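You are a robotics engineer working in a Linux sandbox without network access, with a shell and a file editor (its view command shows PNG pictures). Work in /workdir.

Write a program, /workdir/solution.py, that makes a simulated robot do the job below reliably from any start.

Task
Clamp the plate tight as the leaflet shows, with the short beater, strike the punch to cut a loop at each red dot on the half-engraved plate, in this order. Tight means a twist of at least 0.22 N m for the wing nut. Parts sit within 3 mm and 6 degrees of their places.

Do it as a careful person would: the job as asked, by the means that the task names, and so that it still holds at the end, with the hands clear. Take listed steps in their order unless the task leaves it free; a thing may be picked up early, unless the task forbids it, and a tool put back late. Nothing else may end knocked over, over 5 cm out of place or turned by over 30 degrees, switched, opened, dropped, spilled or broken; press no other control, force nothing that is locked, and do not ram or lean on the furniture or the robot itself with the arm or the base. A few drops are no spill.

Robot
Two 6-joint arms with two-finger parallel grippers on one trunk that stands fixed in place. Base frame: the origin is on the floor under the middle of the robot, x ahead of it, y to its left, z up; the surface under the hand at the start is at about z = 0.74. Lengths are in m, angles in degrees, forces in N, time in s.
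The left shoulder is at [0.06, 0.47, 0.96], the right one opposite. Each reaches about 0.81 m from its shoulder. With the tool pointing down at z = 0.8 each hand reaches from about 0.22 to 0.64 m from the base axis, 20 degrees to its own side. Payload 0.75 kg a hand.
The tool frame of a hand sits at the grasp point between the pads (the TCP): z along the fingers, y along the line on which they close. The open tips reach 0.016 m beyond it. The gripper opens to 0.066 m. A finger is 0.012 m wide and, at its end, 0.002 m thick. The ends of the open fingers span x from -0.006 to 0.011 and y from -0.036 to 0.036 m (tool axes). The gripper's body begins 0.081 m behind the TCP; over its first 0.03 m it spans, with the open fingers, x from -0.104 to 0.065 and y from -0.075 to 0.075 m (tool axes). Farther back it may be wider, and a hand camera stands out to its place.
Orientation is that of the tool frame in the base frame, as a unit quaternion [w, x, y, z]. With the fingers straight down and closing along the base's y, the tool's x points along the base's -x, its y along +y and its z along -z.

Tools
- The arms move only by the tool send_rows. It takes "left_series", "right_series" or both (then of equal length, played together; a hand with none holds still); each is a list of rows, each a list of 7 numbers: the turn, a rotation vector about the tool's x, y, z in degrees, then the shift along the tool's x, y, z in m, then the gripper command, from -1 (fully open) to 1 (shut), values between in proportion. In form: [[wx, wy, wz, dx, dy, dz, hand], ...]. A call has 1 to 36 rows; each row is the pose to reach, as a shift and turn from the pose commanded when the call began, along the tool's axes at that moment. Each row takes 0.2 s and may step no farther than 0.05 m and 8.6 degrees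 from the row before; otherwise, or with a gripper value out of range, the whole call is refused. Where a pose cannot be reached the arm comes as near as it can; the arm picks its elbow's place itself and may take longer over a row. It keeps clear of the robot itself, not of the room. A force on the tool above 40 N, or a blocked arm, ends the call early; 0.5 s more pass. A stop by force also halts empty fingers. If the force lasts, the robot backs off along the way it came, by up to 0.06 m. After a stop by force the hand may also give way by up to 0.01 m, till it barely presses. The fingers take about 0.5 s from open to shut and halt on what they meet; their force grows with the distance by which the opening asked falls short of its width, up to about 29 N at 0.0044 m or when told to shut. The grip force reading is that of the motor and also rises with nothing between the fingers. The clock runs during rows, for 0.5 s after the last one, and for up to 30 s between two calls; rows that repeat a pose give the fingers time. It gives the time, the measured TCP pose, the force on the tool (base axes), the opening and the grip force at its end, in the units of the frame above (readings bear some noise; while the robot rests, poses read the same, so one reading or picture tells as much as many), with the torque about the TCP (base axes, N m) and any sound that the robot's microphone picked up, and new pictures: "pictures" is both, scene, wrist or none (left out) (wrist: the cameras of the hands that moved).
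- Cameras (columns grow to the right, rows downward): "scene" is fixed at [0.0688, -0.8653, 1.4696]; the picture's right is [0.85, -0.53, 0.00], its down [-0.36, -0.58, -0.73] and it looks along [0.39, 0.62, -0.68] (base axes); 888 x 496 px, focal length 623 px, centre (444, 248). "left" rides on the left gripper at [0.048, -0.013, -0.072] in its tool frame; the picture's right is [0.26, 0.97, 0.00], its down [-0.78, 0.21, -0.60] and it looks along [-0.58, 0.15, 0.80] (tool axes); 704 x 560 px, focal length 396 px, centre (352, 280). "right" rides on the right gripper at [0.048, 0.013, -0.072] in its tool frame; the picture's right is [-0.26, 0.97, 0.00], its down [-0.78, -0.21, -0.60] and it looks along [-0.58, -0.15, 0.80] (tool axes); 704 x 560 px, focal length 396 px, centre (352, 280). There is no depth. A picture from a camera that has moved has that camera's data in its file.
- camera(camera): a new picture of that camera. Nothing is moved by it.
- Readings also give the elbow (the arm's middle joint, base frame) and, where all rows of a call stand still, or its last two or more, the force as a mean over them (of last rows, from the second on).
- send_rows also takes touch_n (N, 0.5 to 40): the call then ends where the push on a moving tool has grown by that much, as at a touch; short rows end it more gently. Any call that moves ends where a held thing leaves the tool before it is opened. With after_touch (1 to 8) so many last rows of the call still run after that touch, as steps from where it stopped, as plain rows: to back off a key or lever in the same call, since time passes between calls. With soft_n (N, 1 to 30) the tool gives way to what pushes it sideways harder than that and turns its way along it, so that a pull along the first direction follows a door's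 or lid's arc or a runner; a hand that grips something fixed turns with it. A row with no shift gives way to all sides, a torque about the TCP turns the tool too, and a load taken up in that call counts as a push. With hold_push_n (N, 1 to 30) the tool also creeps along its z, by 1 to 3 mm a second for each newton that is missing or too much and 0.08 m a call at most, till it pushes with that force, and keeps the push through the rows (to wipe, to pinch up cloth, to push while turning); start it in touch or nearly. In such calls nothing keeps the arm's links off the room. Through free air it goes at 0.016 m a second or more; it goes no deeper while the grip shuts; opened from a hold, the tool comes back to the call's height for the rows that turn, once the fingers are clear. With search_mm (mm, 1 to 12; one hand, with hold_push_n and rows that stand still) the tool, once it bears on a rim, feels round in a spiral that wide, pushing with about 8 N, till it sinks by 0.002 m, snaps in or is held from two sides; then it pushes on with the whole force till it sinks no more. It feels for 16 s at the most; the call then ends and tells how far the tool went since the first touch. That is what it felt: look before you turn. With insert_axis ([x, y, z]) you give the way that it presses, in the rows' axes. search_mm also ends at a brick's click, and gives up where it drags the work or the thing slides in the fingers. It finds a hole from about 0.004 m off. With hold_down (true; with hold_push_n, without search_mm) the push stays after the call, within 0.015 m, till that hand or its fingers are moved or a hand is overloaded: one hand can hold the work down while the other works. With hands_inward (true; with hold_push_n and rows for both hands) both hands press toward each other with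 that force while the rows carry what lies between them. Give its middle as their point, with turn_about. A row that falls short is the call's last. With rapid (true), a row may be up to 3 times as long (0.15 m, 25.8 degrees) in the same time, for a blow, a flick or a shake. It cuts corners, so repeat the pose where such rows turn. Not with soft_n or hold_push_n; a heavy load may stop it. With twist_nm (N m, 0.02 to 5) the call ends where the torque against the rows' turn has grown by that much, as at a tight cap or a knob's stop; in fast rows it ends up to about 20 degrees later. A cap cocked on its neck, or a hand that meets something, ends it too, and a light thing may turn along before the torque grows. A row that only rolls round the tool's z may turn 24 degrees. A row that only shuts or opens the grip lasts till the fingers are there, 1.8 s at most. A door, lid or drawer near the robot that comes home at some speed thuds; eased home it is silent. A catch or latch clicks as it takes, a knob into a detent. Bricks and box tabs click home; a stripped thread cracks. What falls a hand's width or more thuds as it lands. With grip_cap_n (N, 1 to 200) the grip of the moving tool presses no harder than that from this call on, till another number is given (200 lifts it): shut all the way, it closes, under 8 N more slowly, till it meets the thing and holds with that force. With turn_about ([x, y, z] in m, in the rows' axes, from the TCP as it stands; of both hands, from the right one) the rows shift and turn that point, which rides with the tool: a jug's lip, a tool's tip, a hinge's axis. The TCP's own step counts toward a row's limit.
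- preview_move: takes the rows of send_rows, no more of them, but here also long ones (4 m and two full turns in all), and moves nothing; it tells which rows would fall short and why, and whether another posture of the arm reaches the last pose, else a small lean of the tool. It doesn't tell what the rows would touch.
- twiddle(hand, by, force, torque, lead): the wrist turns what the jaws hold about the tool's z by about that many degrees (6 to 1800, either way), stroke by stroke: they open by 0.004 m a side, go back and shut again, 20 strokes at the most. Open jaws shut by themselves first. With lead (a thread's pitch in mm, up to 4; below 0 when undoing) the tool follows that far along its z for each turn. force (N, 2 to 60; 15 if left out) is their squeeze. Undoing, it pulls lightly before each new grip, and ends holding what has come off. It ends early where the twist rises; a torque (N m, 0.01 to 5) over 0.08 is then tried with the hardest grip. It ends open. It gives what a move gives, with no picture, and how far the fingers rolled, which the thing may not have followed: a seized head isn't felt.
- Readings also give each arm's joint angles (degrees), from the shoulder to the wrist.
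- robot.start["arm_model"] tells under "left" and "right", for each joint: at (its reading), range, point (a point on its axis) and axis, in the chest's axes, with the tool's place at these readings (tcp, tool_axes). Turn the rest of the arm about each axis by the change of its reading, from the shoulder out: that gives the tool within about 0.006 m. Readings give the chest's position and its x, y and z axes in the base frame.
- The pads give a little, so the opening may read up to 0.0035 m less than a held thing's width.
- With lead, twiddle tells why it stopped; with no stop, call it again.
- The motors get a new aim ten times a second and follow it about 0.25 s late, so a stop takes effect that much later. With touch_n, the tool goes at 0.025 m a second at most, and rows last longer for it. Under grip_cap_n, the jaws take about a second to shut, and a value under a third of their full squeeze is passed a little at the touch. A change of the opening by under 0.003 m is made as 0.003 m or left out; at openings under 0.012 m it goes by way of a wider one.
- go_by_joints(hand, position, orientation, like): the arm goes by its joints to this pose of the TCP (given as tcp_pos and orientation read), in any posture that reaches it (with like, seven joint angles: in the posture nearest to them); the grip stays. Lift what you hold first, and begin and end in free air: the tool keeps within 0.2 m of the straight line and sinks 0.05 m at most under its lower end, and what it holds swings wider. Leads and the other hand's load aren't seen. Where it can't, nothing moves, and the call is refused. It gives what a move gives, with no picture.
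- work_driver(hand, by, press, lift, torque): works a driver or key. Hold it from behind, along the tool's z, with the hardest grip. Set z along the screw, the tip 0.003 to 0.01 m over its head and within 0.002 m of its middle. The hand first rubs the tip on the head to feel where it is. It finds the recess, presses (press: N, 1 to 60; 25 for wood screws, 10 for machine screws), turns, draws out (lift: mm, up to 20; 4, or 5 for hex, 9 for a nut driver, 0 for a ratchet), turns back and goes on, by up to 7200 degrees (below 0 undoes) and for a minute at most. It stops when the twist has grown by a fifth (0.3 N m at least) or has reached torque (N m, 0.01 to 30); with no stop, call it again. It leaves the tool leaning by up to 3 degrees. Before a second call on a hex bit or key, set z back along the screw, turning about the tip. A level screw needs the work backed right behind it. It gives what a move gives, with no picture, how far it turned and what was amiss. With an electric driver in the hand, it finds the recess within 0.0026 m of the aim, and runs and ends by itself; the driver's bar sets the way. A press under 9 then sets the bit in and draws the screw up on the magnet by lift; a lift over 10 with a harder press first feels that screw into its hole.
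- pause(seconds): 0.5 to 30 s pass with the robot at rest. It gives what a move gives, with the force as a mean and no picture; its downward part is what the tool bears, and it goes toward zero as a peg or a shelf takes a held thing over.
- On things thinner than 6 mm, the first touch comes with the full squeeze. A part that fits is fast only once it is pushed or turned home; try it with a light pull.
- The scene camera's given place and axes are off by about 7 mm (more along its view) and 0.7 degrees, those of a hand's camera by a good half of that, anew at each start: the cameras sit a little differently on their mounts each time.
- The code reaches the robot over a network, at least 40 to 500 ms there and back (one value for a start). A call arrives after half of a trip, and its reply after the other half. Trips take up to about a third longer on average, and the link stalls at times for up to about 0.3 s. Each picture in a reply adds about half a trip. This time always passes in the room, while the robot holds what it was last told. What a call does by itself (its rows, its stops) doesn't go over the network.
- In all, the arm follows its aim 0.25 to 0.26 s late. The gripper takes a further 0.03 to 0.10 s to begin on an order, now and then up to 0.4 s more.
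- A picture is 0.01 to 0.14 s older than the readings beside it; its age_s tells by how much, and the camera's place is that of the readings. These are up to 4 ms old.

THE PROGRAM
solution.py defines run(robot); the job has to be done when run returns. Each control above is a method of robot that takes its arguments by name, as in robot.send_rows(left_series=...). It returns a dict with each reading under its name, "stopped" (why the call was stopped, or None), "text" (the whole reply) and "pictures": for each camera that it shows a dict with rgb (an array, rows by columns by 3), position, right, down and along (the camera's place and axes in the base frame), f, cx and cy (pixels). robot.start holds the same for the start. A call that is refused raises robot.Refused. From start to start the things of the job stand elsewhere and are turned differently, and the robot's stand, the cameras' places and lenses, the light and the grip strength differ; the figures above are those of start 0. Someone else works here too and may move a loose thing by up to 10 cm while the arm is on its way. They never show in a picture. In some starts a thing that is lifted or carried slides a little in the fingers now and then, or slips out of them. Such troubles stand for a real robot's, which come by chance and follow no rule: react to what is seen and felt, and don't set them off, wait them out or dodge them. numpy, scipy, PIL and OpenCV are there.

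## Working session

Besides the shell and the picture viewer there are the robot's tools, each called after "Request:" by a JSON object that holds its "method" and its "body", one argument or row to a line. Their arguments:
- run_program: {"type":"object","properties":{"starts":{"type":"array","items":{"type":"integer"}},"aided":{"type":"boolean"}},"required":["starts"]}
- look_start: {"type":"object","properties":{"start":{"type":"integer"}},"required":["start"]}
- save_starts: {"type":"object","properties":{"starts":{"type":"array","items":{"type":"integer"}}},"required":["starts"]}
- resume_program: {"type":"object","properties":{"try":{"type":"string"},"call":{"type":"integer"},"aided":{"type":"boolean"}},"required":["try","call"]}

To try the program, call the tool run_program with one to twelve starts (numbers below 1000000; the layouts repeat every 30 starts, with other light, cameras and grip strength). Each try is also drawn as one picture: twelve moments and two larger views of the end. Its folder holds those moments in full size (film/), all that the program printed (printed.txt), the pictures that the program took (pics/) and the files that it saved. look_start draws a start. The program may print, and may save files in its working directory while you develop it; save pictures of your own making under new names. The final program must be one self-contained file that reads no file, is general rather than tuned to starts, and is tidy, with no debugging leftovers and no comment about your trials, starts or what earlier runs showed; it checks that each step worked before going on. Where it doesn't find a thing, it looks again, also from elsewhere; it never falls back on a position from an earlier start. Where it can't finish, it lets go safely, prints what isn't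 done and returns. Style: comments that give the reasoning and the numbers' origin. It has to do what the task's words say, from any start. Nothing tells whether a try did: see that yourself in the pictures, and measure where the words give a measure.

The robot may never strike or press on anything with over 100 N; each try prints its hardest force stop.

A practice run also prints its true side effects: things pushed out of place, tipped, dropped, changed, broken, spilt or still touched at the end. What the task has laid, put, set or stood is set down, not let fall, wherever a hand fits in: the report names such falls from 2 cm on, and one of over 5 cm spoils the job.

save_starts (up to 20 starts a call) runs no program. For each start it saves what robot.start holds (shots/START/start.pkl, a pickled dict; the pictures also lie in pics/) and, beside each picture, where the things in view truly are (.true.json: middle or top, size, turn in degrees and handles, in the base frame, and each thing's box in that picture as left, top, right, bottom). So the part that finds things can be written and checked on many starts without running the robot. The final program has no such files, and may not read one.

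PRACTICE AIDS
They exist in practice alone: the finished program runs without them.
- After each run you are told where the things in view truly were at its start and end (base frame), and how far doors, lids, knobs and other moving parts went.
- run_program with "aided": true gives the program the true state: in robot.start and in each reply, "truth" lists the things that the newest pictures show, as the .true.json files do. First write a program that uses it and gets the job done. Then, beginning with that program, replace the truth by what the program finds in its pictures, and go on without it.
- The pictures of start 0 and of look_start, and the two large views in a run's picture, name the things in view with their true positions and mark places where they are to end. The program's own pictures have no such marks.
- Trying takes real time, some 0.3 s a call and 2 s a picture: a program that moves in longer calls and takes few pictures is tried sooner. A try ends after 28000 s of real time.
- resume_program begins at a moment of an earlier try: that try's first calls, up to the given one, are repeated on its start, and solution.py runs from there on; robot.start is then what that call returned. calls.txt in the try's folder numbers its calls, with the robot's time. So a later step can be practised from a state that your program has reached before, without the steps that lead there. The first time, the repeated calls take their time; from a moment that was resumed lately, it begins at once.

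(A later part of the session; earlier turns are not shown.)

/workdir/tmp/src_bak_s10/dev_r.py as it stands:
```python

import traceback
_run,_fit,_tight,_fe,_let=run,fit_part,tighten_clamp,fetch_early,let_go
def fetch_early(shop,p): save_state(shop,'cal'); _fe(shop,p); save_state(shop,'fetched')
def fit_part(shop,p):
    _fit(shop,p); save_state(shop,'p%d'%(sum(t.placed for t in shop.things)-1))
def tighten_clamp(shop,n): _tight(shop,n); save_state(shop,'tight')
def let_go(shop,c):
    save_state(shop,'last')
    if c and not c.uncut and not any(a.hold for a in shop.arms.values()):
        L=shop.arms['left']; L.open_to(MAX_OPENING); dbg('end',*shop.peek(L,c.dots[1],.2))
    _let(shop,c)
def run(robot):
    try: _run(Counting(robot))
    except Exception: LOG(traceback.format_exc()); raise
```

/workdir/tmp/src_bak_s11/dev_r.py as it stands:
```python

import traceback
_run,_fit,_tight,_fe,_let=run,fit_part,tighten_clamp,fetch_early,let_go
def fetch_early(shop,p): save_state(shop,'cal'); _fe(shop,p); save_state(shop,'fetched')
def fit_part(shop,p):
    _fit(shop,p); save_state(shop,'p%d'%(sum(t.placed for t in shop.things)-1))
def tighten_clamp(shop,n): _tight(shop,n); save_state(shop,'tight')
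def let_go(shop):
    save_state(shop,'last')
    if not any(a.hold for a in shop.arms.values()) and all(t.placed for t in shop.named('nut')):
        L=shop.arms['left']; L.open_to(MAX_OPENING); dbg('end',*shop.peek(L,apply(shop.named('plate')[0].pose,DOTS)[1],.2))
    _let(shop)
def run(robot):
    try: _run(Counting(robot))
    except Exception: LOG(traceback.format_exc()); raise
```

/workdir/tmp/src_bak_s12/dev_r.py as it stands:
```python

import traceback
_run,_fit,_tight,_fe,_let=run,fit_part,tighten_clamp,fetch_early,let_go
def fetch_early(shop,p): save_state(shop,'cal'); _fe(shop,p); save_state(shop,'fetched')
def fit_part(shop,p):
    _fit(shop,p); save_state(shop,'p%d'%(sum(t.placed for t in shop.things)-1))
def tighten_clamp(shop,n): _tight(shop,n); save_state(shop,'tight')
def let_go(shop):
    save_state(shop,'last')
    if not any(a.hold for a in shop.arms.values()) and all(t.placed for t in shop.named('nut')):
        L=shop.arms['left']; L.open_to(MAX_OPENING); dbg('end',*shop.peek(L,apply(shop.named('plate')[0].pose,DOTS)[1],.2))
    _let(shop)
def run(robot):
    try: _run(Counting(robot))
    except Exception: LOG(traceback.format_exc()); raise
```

```bash
cd /workdir && ls src && wc -l src/* && cat build.sh && cat src/dev_r.py
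```

```text
10_kin.py
20_shapes.py
30_vision.py
40_arm.py
50_calib.py
55_search.py
60_plan.py
65_places.py
70_shop.py
75_handle.py
78_build.py
80_screw.py
85_strike.py
90_run.py
dev_a.py
dev_b.py
dev_c.py
dev_close.py
dev_d.py
dev_e.py
dev_f.py
dev_g.py
dev_h.py
dev_k.py
dev_p.py
dev_r.py
dev_survey.py
dev_t.py
dev_u.py
dev_util.py
   209 src/10_kin.py
   190 src/20_shapes.py
   222 src/30_vision.py
   253 src/40_arm.py
   120 src/50_calib.py
   230 src/55_search.py
   310 src/60_plan.py
    53 src/65_places.py
   224 src/70_shop.py
   315 src/75_handle.py
   119 src/78_build.py
   305 src/80_screw.py
   366 src/85_strike.py
    37 src/90_run.py
     5 src/dev_a.py
     5 src/dev_b.py
    19 src/dev_c.py
    24 src/dev_close.py
    16 src/dev_d.py
    25 src/dev_e.py
    13 src/dev_f.py
    20 src/dev_g.py
    17 src/dev_h.py
    14 src/dev_k.py
    14 src/dev_p.py
    23 src/dev_r.py
    33 src/dev_survey.py
    36 src/dev_t.py
    15 src/dev_u.py
   111 src/dev_util.py
  3343 total
#!/bin/bash
# build.sh [dev files...]
cd /workdir; cat src/[0-9]*.py > solution.py
if [ $# -gt 0 ]; then cat src/dev_util.py >> solution.py; for f in "$@"; do cat src/dev_$f.py >> solution.py; done; fi
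cat src/[0-9]*.py src/dev_util.py > tmp/sol.py
python3 -m py_compile solution.py && echo built $(wc -l < solution.py)

import traceback
_run,_fit,_tight,_fe,_let=run,fit_part,tighten_clamp,fetch_early,let_go
EXPERIMENT=True; WINDINGS=[]; _wi=Winding.__init__
def _w(s,*a): _wi(s,*a); WINDINGS.append(s)
Winding.__init__=_w
def fetch_early(shop,p): save_state(shop,'cal'); _fe(shop,p); save_state(shop,'fetched')
def fit_part(shop,p):
    _fit(shop,p); save_state(shop,'p%d'%(sum(t.placed for t in shop.things)-1))
def tighten_clamp(shop,n): _tight(shop,n); save_state(shop,'tight')
def let_go(shop):
    save_state(shop,'last')
    if not any(a.hold for a in shop.arms.values()) and all(t.placed for t in shop.named('nut')):
        L=shop.arms['left']; L.open_to(MAX_OPENING); dbg('end',*shop.peek(L,apply(shop.named('plate')[0].pose,DOTS)[1],.2))
        if EXPERIMENT and 'truth' in L.reply and len(WINDINGS)==3:
            dbg('straps',tru(shop,L,'strap'))
            for w in WINDINGS[:2]:
                w.sight(); dbg('before',tru(shop,w.arm,'strap',w.nut.middle))
                w.under.pose=w.under.pose@turn(2,skew_of(shop,w.under)+5); straighten(shop,w.under); w.sight(); dbg('after',w.stroke()); w.arm.rise(.03); w.sight()
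    _let(shop)
def run(robot):
    try: _run(Counting(robot))
    except Exception: LOG(traceback.format_exc()); raise
```

```bash
cd /workdir && cat src/85_strike.py
```

```text
# ----------------------------------------------------------------------------------------------
# Striking the punch. One hand holds it from the side, well under its head. The other holds the
# beater at its balance and strikes with the thick end; between blows it stands aside, and its
# camera tells where the tip is and what has become of the dot.
# ----------------------------------------------------------------------------------------------

KINDS["punch"] = Kind("punch", PUNCH, 0.1, 11.6,
                      [(pinch((0, 0, z), 0, p, 6), abs(p - 74) / 15 + (z - 60) / 15)
                       for p in (68, 74, 80) for z in (60, 66, 72)], ROUND, play=((4, 0.5, 0.8), (1, 1.5, 1)))
KINDS["punch"].wide = 45 * MM                   # its head and its lean in the stand must pass too
# Off the table it can be taken only with the very ends of the fingers.
FALLEN_PUNCH = Kind("punch", PUNCH, 0.1, 12, [(pinch((0, 0, 75), 0, p, d), abs(p - 70) / 15 + (d - 11) / 2)
                                              for p in (55, 62, 70, 78) for d in (11, 12.5)], ROUND)
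KINDS["beater"] = Kind("beater", BEATER, 0.3, 46,
                       [(pinch((x, 0, 19), yaw, p, 4), steep(p) + abs(x - 16) / 12)
                        for p in PITCHES[:-3] for x in (10, 16, 22) for yaw in (0, 180)], np.eye(4),
                       play=((8, 2, 2), (1, 6, 1)))
KINDS["beater"].held_shape = BEATER.plain(2.5)
PUNCH_IN_GLARE = PUNCH.plain(1.2)
PUNCH_LENGTH = PUNCH.corners[:, 2].max()
FACE = turn(1, 90) @ shift(-125 * MM, 0, -21 * MM)      # the beater as it stands on its thick end
SWING = 0.16                                    # height from which it strikes


def plan_strikes(shop, punch, beater, dots, holding=None):
    """The moves that take punch and beater, unless `holding` has taken the punch already.
    Each ends at the turn in which the tool is held over the dots."""
    holder = holding.side if holding else shop.nearest_arm(punch.middle).side
    striker = SIDES[holder == SIDES[0]]
    starts = {thing: start_station(shop, thing, shop.terrain(thing)) for thing in (punch, beater)}
    skin = np.concatenate([cover(solid, 8 * MM) for solid in BEATER.solids])

    def moves(thing, side, costs):
        """From the costs at the dots, by grip and turn: the moves, the cheapest first."""
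        kind, start, k = KINDS[thing.name], starts[thing], SIDES.index(side)
        costs = costs + (start.costs[k] + kind.grip_costs)[:, None]
        for grip, spin in zip(*np.unravel_index(np.argsort(costs, None), costs.shape)):
            yield SimpleNamespace(kind=kind, side=side, grip=kind.grips[grip], cost=costs[grip, spin],
                                  start=start.poses[start.choice[k, grip]], end=ROUND[spin])

    def striking(holding, dot):
        """What each grip and turn of the beater costs with the other hand holding the punch on a dot."""
        q = ik(holder, shift(dot) @ holding.end @ holding.grip)
        terrain = Terrain(shop.standing(punch, beater) + arm_shapes(holder, q, holding.kind.width))
        kind, heads = KINDS["beater"], shift(dot + PUNCH_LENGTH * EZ) @ ROUND @ FACE
        costs = pose_costs(striker, heads @ kind.grips[:, None], terrain, (kind.width,), kind.mass, SWING)
        # The beater itself has to pass that hand too, the more widely the better.
        for aside, cost in ((0, np.inf), (5, 1), (10, 0.4)):
            swayed = (shift(circle(aside * MM, 0, n=6))[:, None] @ heads).reshape(-1, 4, 4)
            costs += np.where(terrain.gap(terrain.wide, swayed, skin).reshape(6, -1).min(0) < 2 * MM, cost, 0)
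        return costs

    kind = KINDS["punch"]
    tools = shift(dots)[:, None, None] @ ROUND @ kind.grips[:, None]
    costs = pose_costs(holder, tools, shop.terrain(punch, beater), (kind.width,), kind.mass, 0.07).max(0)
    best, best_cost = None, np.inf
    for first in [holding] if holding else itertools.islice(moves(punch, holder, costs), 12):
        if first.cost < best_cost - 0.5:
            second = next(moves(beater, striker, np.max([striking(first, dot) for dot in dots], 0)))
            if first.cost + second.cost < best_cost:
                best, best_cost = (first, second), first.cost + second.cost
    if best is None:
        raise Failed("the hands do not reach the dots with punch and beater")
    return best


def pale_lines(view, dot, others):
    """Square millimetres of thin pale lines within 16 mm of a dot. Fresh cuts are bluer than brass."""
    chart = Chart(dot[:2] - 0.02, dot[:2] + 0.02, dot[2], MM / 3)
    F, seen = chart.lay(view)
    seen &= ~view.hidden(chart.points.reshape(-1, 3), others, 0).reshape(seen.shape)
    blue = np.where(seen, F @ np.array([1, -1 / 3, -2 / 3]), 9).astype(np.float32)
    lines = (cv2.morphologyEx(blue, cv2.MORPH_TOPHAT, disc(5)) > 0.3) & seen
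    return (lines & (np.linalg.norm(chart.points - dot, axis=-1) < 16 * MM)).sum() / 9


def sight_stand(shop, arm, tool=None):
    """Sees where the punch's stand is now, from near a tool pose or else from above; gives the views."""
    stand, = shop.named("stand")
    for attempt in range(3):
        if tool is None:
            views = shop.peek(arm, stand.middle + 0.06 * EZ, 0.15, -60, 10)
        else:
            shop.travel(arm, lookout(shop, arm, stand, shift(pos(stand.pose)) @ tool, shop.terrain()))
            views = [arm.look()]
        fit = refit(shop, views, stand)
        dbg("stand", stand, *views, fit, (pos(fit.pose) - pos(stand.pose)) * 1e3)
        if fit.match > 0.45:
            stand.pose = fit.pose
            return views
        shop.find_again(stand)
    raise Failed("the punch's stand is not seen clearly")


def find_punch(shop, punch):
    """Looks for the punch in its stand, and else wherever it may have fallen."""
    stand, = shop.named("stand")
    last, punch.pose = punch.pose, stand.pose @ shift(PUNCH_IN_STAND * EZ)
    views = sight_stand(shop, shop.nearest_arm(stand.middle))
    punch.pose = stand.pose @ shift(PUNCH_IN_STAND * EZ)
    fit = refit(shop, views, punch)
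    dbg("punch in stand?", punch, *views, fit)
    if fit.match < 0.4:
        punch.pose = shift(pos(last)) @ turn(1, 90)
        shop.find_again(punch)


def return_punch(hold, pose):
    """Stands the punch in its stand, turned as in this pose."""
    shop, arm, punch = hold.shop, hold.arm, hold.thing
    shop.end_waiting()
    upright = shift(PUNCH_IN_STAND * EZ) @ turn(2, heading(pose[:3, 0]))
    sight_stand(shop, arm, upright @ hold.grip)
    seat = shift(pos(shop.named("stand")[0].pose)) @ upright
    depth = STAND.corners[:, 2].max() - PUNCH_IN_STAND
    for attempt in range(4):
        hold.carry(shift((depth + 0.015) * EZ) @ seat)
        view = arm.look()
        fit = hold.measure(view)
        dbg("punch over stand", punch, view, fit)
        arm.descend(hold.line_up(shift((depth - 8 * MM) * EZ) @ seat, 0.015, MM))
        if hold.above(seat) < depth - 4 * MM:
            break
        arm.rise(0.015, 0.006)
        hold.settled = hold.grip
    else:
        raise Failed("the punch does not go into its stand")
    arm.follow(arm.line(arm.tool, shift(1.5 * MM * EZ) @ seat @ hold.grip, 0.005), 0.004)
    dbg("in stand", (pos(hold.pose) - pos(seat)) * 1e3, arm.force)
    hold.release(0.002)
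    arm.set_grip(KINDS["punch"].wide)
    arm.follow(arm.line(arm.tool, arm.tool @ shift(0, 0, -0.035)), 0.01)
    punch.pose = seat
    view = arm.look()
    fit = refit(shop, [view], punch)
    dbg("punch back", punch, view, fit)
    if fit.match < 0.4:
        raise Moved(punch)


def pick_up_punch(shop, punch):
    """Takes the punch from where it has fallen to its stand."""
    kind, terrain = FALLEN_PUNCH, shop.terrain(punch)
    seat = shop.named("stand")[0].pose @ shift(PUNCH_IN_STAND * EZ)
    for attempt in range(3):
        move = Move(kind, *(Station(kind, T, terrain, (kind.width, kind.wide)) for T in (punch.pose, seat)))
        dbg("pick up", move.side, move.cost)
        hold = np.isfinite(move.cost) and take(shop, punch, move)
        if hold:
            return return_punch(hold, move.end)
    raise Failed("no hand can pick up the punch")


class Chasing:
    """Both hands at work on the clamped plate."""

    def __init__(self, shop):
        self.shop = shop
        self.plate, self.stand = shop.named("plate")[0], shop.named("stand")[0]
        self.tools = shop.named("punch")[0], shop.named("beater")[0]
        self.dots = apply(self.plate.pose, DOTS)
        self.uncut = list(range(len(DOTS)))
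        self.blank = np.full(len(DOTS), np.inf)  # how much pale line each dot had before the blows
        self.holding = self.striking = None     # the plans for punch and beater
        self.home = None                        # where the beater was first taken, till it is back
        self.post = None                        # the posture in which the striking arm stands aside
        self.bias = np.zeros(3)                 # where the holding arm must aim, less where the dot is

    @property
    def punch(self):
        return self.shop.hold_on(self.tools[0])

    @property
    def beater(self):
        return self.shop.hold_on(self.tools[1])

    def take_punch(self):
        shop, punch = self.shop, self.tools[0]
        for attempt in range(4):
            if self.punch:
                return
            # A second view from the side tells how far away the slim punch is.
            views = sight_stand(shop, shop.nearest_arm(self.stand.middle))
            punch.pose = self.stand.pose @ shift(PUNCH_IN_STAND * EZ)
            self.holding = plan_strikes(shop, *self.tools, self.dots)[0]
            take(shop, punch, self.holding, 0.05, views)
        raise Failed("the punch could not be taken")

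    def take_beater(self):
        shop, beater = self.shop, self.tools[1]
        for attempt in range(4):
            if self.beater:
                self.home = self.beater.origin if self.home is None else self.home
                return
            self.striking = plan_strikes(shop, *self.tools, self.dots, self.holding)[1]
            take(shop, beater, self.striking)
        raise Failed("the beater could not be taken")

    def return_beater(self):
        if self.home is not None:
            self.take_beater()
            set_down(self.beater, self.home)
            self.home = None

    def mind_punch(self, *poses):
        """Makes the holding arm an obstacle for the other, as it is and with the punch at these poses."""
        hold, arm = self.punch, self.punch.arm
        self.shop.waiting, self.shop.in_the_way = arm, []
        for q in [arm.q] + [ik(arm.side, T @ hold.grip) for T in poses]:
            self.shop.in_the_way += arm_shapes(arm.side, q, arm.opening) + [(PUNCH, fk(arm.side, q) @ inv(hold.grip))]

    def screens(self):
        """What may hide the punch or the plate from the striking hand's camera."""
        return self.shop.solids(self.plate.middle, self.plate) + [
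            (solid, T) for shape, T in self.shop.in_the_way if shape is not PUNCH for solid in shape.solids]

    def aside(self, dot):
        """A posture of the striking arm from which its camera sees the tip on a dot, past the beater."""
        shop, hold, n = self.shop, self.beater, 12000
        arm, terrain = hold.arm, shop.terrain()
        # Random turns of the hand, each with the dot at a random place in the upper part of the picture.
        yaw, lean, pitch, u, v, distance = shop.rng.uniform((-70, -35, -90, -0.75, -0.55, 0.13),
                                                            (70, 35, 90, 0.75, 0.1, 0.26), (n, 6)).T
        axes = turn(2, yaw) @ self.striking.end @ FACE @ self.striking.grip @ turn(0, lean) @ turn(1, pitch)
        sight = arm.mount @ shift(distance[:, None] * unit(np.c_[u, v, np.ones(n)]))
        tools = shift(dot - pos(axes @ sight)) @ axes
        marks = dot + np.r_[circle(20, 3, n=8), circle(7, 20, n=6), circle(7, 40, n=6), circle(7, 60, n=6)] * MM
        view, seen = imagined(arm, np.eye(4), arm.opening), apply(inv(tools), marks).reshape(-1, 3)
        clear = view.inside(view.project(seen), 20) & ~view.hidden(seen, [(s, inv(hold.grip)) for s in BEATER.solids], 3 * MM)
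        clear, eyes = clear.reshape(n, -1), pos(tools @ arm.mount)
        # Seen from straight above, the plate mirrors the ceiling lights.
        q = ik(arm.side, tools)
        far = abs(q - ik(arm.side, shift(dot + PUNCH_LENGTH * EZ) @ self.striking.end @ FACE @ hold.grip)).max(1)
        reserve = lifting_reserve(arm.side, q, arm.load)
        scores = (3 * clear.mean(1) - 5 * distance - abs(angle_between(eyes - dot, EZ) - 50) / 25 - (far / 90) ** 2
                  - (2 * np.maximum(1.2 - reserve, 0)) ** 2 - np.where((joint_room(q) < 3) | (reserve < 0.4), np.inf, 0))
        others, skin = self.screens(), hand_skin(arm, arm.opening)
        best, best_score = None, -np.inf
        for k in np.argsort(-scores):
            if scores[k] <= best_score:
                break
            if terrain.gap(terrain.wide, tools[k:k + 1], skin)[0] > 0.015:
                hidden = imagined(arm, tools[k], arm.opening).hidden(marks, others, 3 * MM)
                score = scores[k] - 3 * (hidden & clear[k]).mean() - 2 * (hidden | ~clear[k])[:8].mean()
                if score > best_score:
                    best, best_score = q[k], score
        if best is None:
            raise Failed("there is no view of the punch's tip")
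        dbg("aside", best_score, best, lifting_reserve(arm.side, best, arm.load))
        return best

    def watch(self, k):
        """A picture from aside, with the place of dot k as it shows there and what may hide things."""
        hold = self.beater
        if abs(hold.arm.q - self.post).max() > 3:
            self.shop.travel(hold.arm, self.post)
        view = hold.arm.look()
        held = hold.measure(view)
        others = self.screens() + [(solid, hold.pose) for solid in BEATER.solids]
        fit = fit_shape([view], PLATE, self.plate.pose, freedom([2, 2, 1], [0.4] * 3), (10, 7, 5, 3, 3), others)
        dbg("watch", view, (BEATER, held), (PLATE, fit), (pos(fit.pose) - pos(self.plate.pose)) * 1e3,
            untwist(self.striking.grip @ inv(hold.grip)) * ([1e3] * 3 + [57.3] * 3))
        return view, apply(fit.pose, DOTS)[k] if fit.match > 0.4 else self.dots[k], others

    def stand_punch(self, k):
        """Stands the punch on dot k."""
        hold, arm = self.punch, self.punch.arm
        view = arm.look()
        fit = hold.measure(view, ())
        dbg("punch", view, (PUNCH, fit), untwist(self.holding.grip @ inv(hold.grip)) * ([1e3] * 3 + [57.3] * 3))
        for attempt in range(10):
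            goal = shift(self.dots[k] + self.bias) @ self.holding.end
            arm.descend(hold.line_up(goal, 10 * MM), 3 * MM)
            # The tip is on the plate when the hand no longer follows the shoulder's command.
            for _ in range(4):
                before = hold.above(goal)
                arm.ease([arm.dipped(arm.aim, 3 * MM)], 0.003)
                dbg("lower", before * 1e3, hold.above(goal) * 1e3)
                if before - hold.above(goal) < 1.3 * MM:
                    break
            self.mind_punch()
            view, dot, others = self.watch(k)
            for pivot in (0, 6, -6, 12, -12, 18, -18):
                grip = hold.grip @ turn(1, pivot)
                guess = shift(dot - self.dots[k] - self.bias) @ arm.tool @ inv(grip)
                guess[2, 3] = dot[2]
                fit = fit_shape([view], PUNCH_IN_GLARE, guess, freedom([4, 4, 0.2], [1, 1, 0.01]), (14, 9, 6, 4, 3, 3), others)
                if fit.match > (0.55 if pivot else 0.45):
                    if pivot:
                        hold.grip = hold.settled = grip
                    break
            miss = (pos(fit.pose) - dot) * [1, 1, 0]
            dbg("tip", view, (PUNCH, fit), pivot, miss * 1e3, angle_between(fit.pose[:3, 2], EZ), (pos(hold.pose) - pos(goal)) * 1e3, arm.force, self.bias * 1e3, tru(self.shop, self.beater.arm, 'punch'))
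            if fit.match > 0.45 and not pivot:
                self.bias = pos(hold.pose) - self.dots[k] - miss
                if np.linalg.norm(miss) < (1.3 + 0.15 * attempt) * MM:
                    self.blank[k] = min(self.blank[k], pale_lines(view, dot, others))
                    return
            arm.rise(10 * MM, 0.006)
        raise Failed("the punch does not come to stand on its dot")

    def blow(self, beyond):
        """One blow, by the shoulder alone. The arm trails its command by a quarter of a second, so the
        command goes some way beyond the punch's head for the beater to be at speed when it gets there."""
        hold, arm = self.beater, self.beater.arm
        head = shift(pos(self.punch.pose @ shift(PUNCH_LENGTH * EZ)) - self.bias) @ self.striking.end @ FACE
        touch = posture(arm.side, head @ hold.grip, arm.q)
        top = arm.dipped(touch, -SWING)
        self.shop.travel(arm, top)
        depths = [beyond - 0.138, beyond, beyond, beyond - 0.07, -0.06]     # 0.138 is nearly a rapid row's limit
        with contextlib.suppress(Stopped):      # the blow has landed all the same
            arm.drive(top, [arm.dipped(touch, depth) for depth in depths], 0.15, rapid=True)
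        if arm.reply["stopped"]: dbg("STOP", arm.reply["stopped"])
        arm.follow([top], 0.03)

    def cut(self, k):
        """Strikes, harder each time, till a loop shows round dot k."""
        goal = shift(self.dots[k] + self.bias) @ self.holding.end
        self.mind_punch(goal, shift(0.02 * EZ) @ goal)
        self.post = self.aside(self.dots[k])
        self.shop.travel(self.beater.arm, self.post)
        for beyond in (0.058, 0.068, 0.078, 0.078):
            self.stand_punch(k)
            self.blow(beyond)
            lines = pale_lines(*self.watch(k))
            dbg("blow", k, beyond, self.blank[k], lines, tru(self.shop, self.beater.arm, 'punch'), tru(self.shop, self.beater.arm, 'plate'))
            # A loop covers 85 to 130 square millimetres, the edge of the one next to it under 20.
            if lines - self.blank[k] > 35:
                self.uncut.remove(k)
            self.punch.arm.rise(0.015, 0.006)
            self.mind_punch()
            if k not in self.uncut:
                return
        raise Failed("the blows cut no loop")

    def work(self):
        """Goes on from wherever the work stands."""
        shop, (punch, beater) = self.shop, self.tools
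        if not (self.punch or shop.in_stand(punch)):
            self.return_beater()
            pick_up_punch(shop, punch)
        if self.uncut:
            self.take_punch()
            self.punch.carry(shift(self.dots[self.uncut[0]] + 0.03 * EZ) @ self.holding.end)
            self.mind_punch()
            self.take_beater()
            while self.uncut:
                self.cut(self.uncut[0])
        self.return_beater()
        if self.punch:
            return_punch(self.punch, self.punch.origin)

    def finish(self):
        shop, missing = self.shop, []
        for attempt in range(10):
            try:
                shop.end_waiting()
                while missing:
                    (find_punch if missing[0].name == "punch" else Shop.find_again)(shop, missing[0])
                    missing.pop(0)
                return self.work()
            except (Lost, Stopped) as trouble:
                missing += get_clear(shop, trouble)
        raise Failed("punch and beater keep slipping or catching")
```

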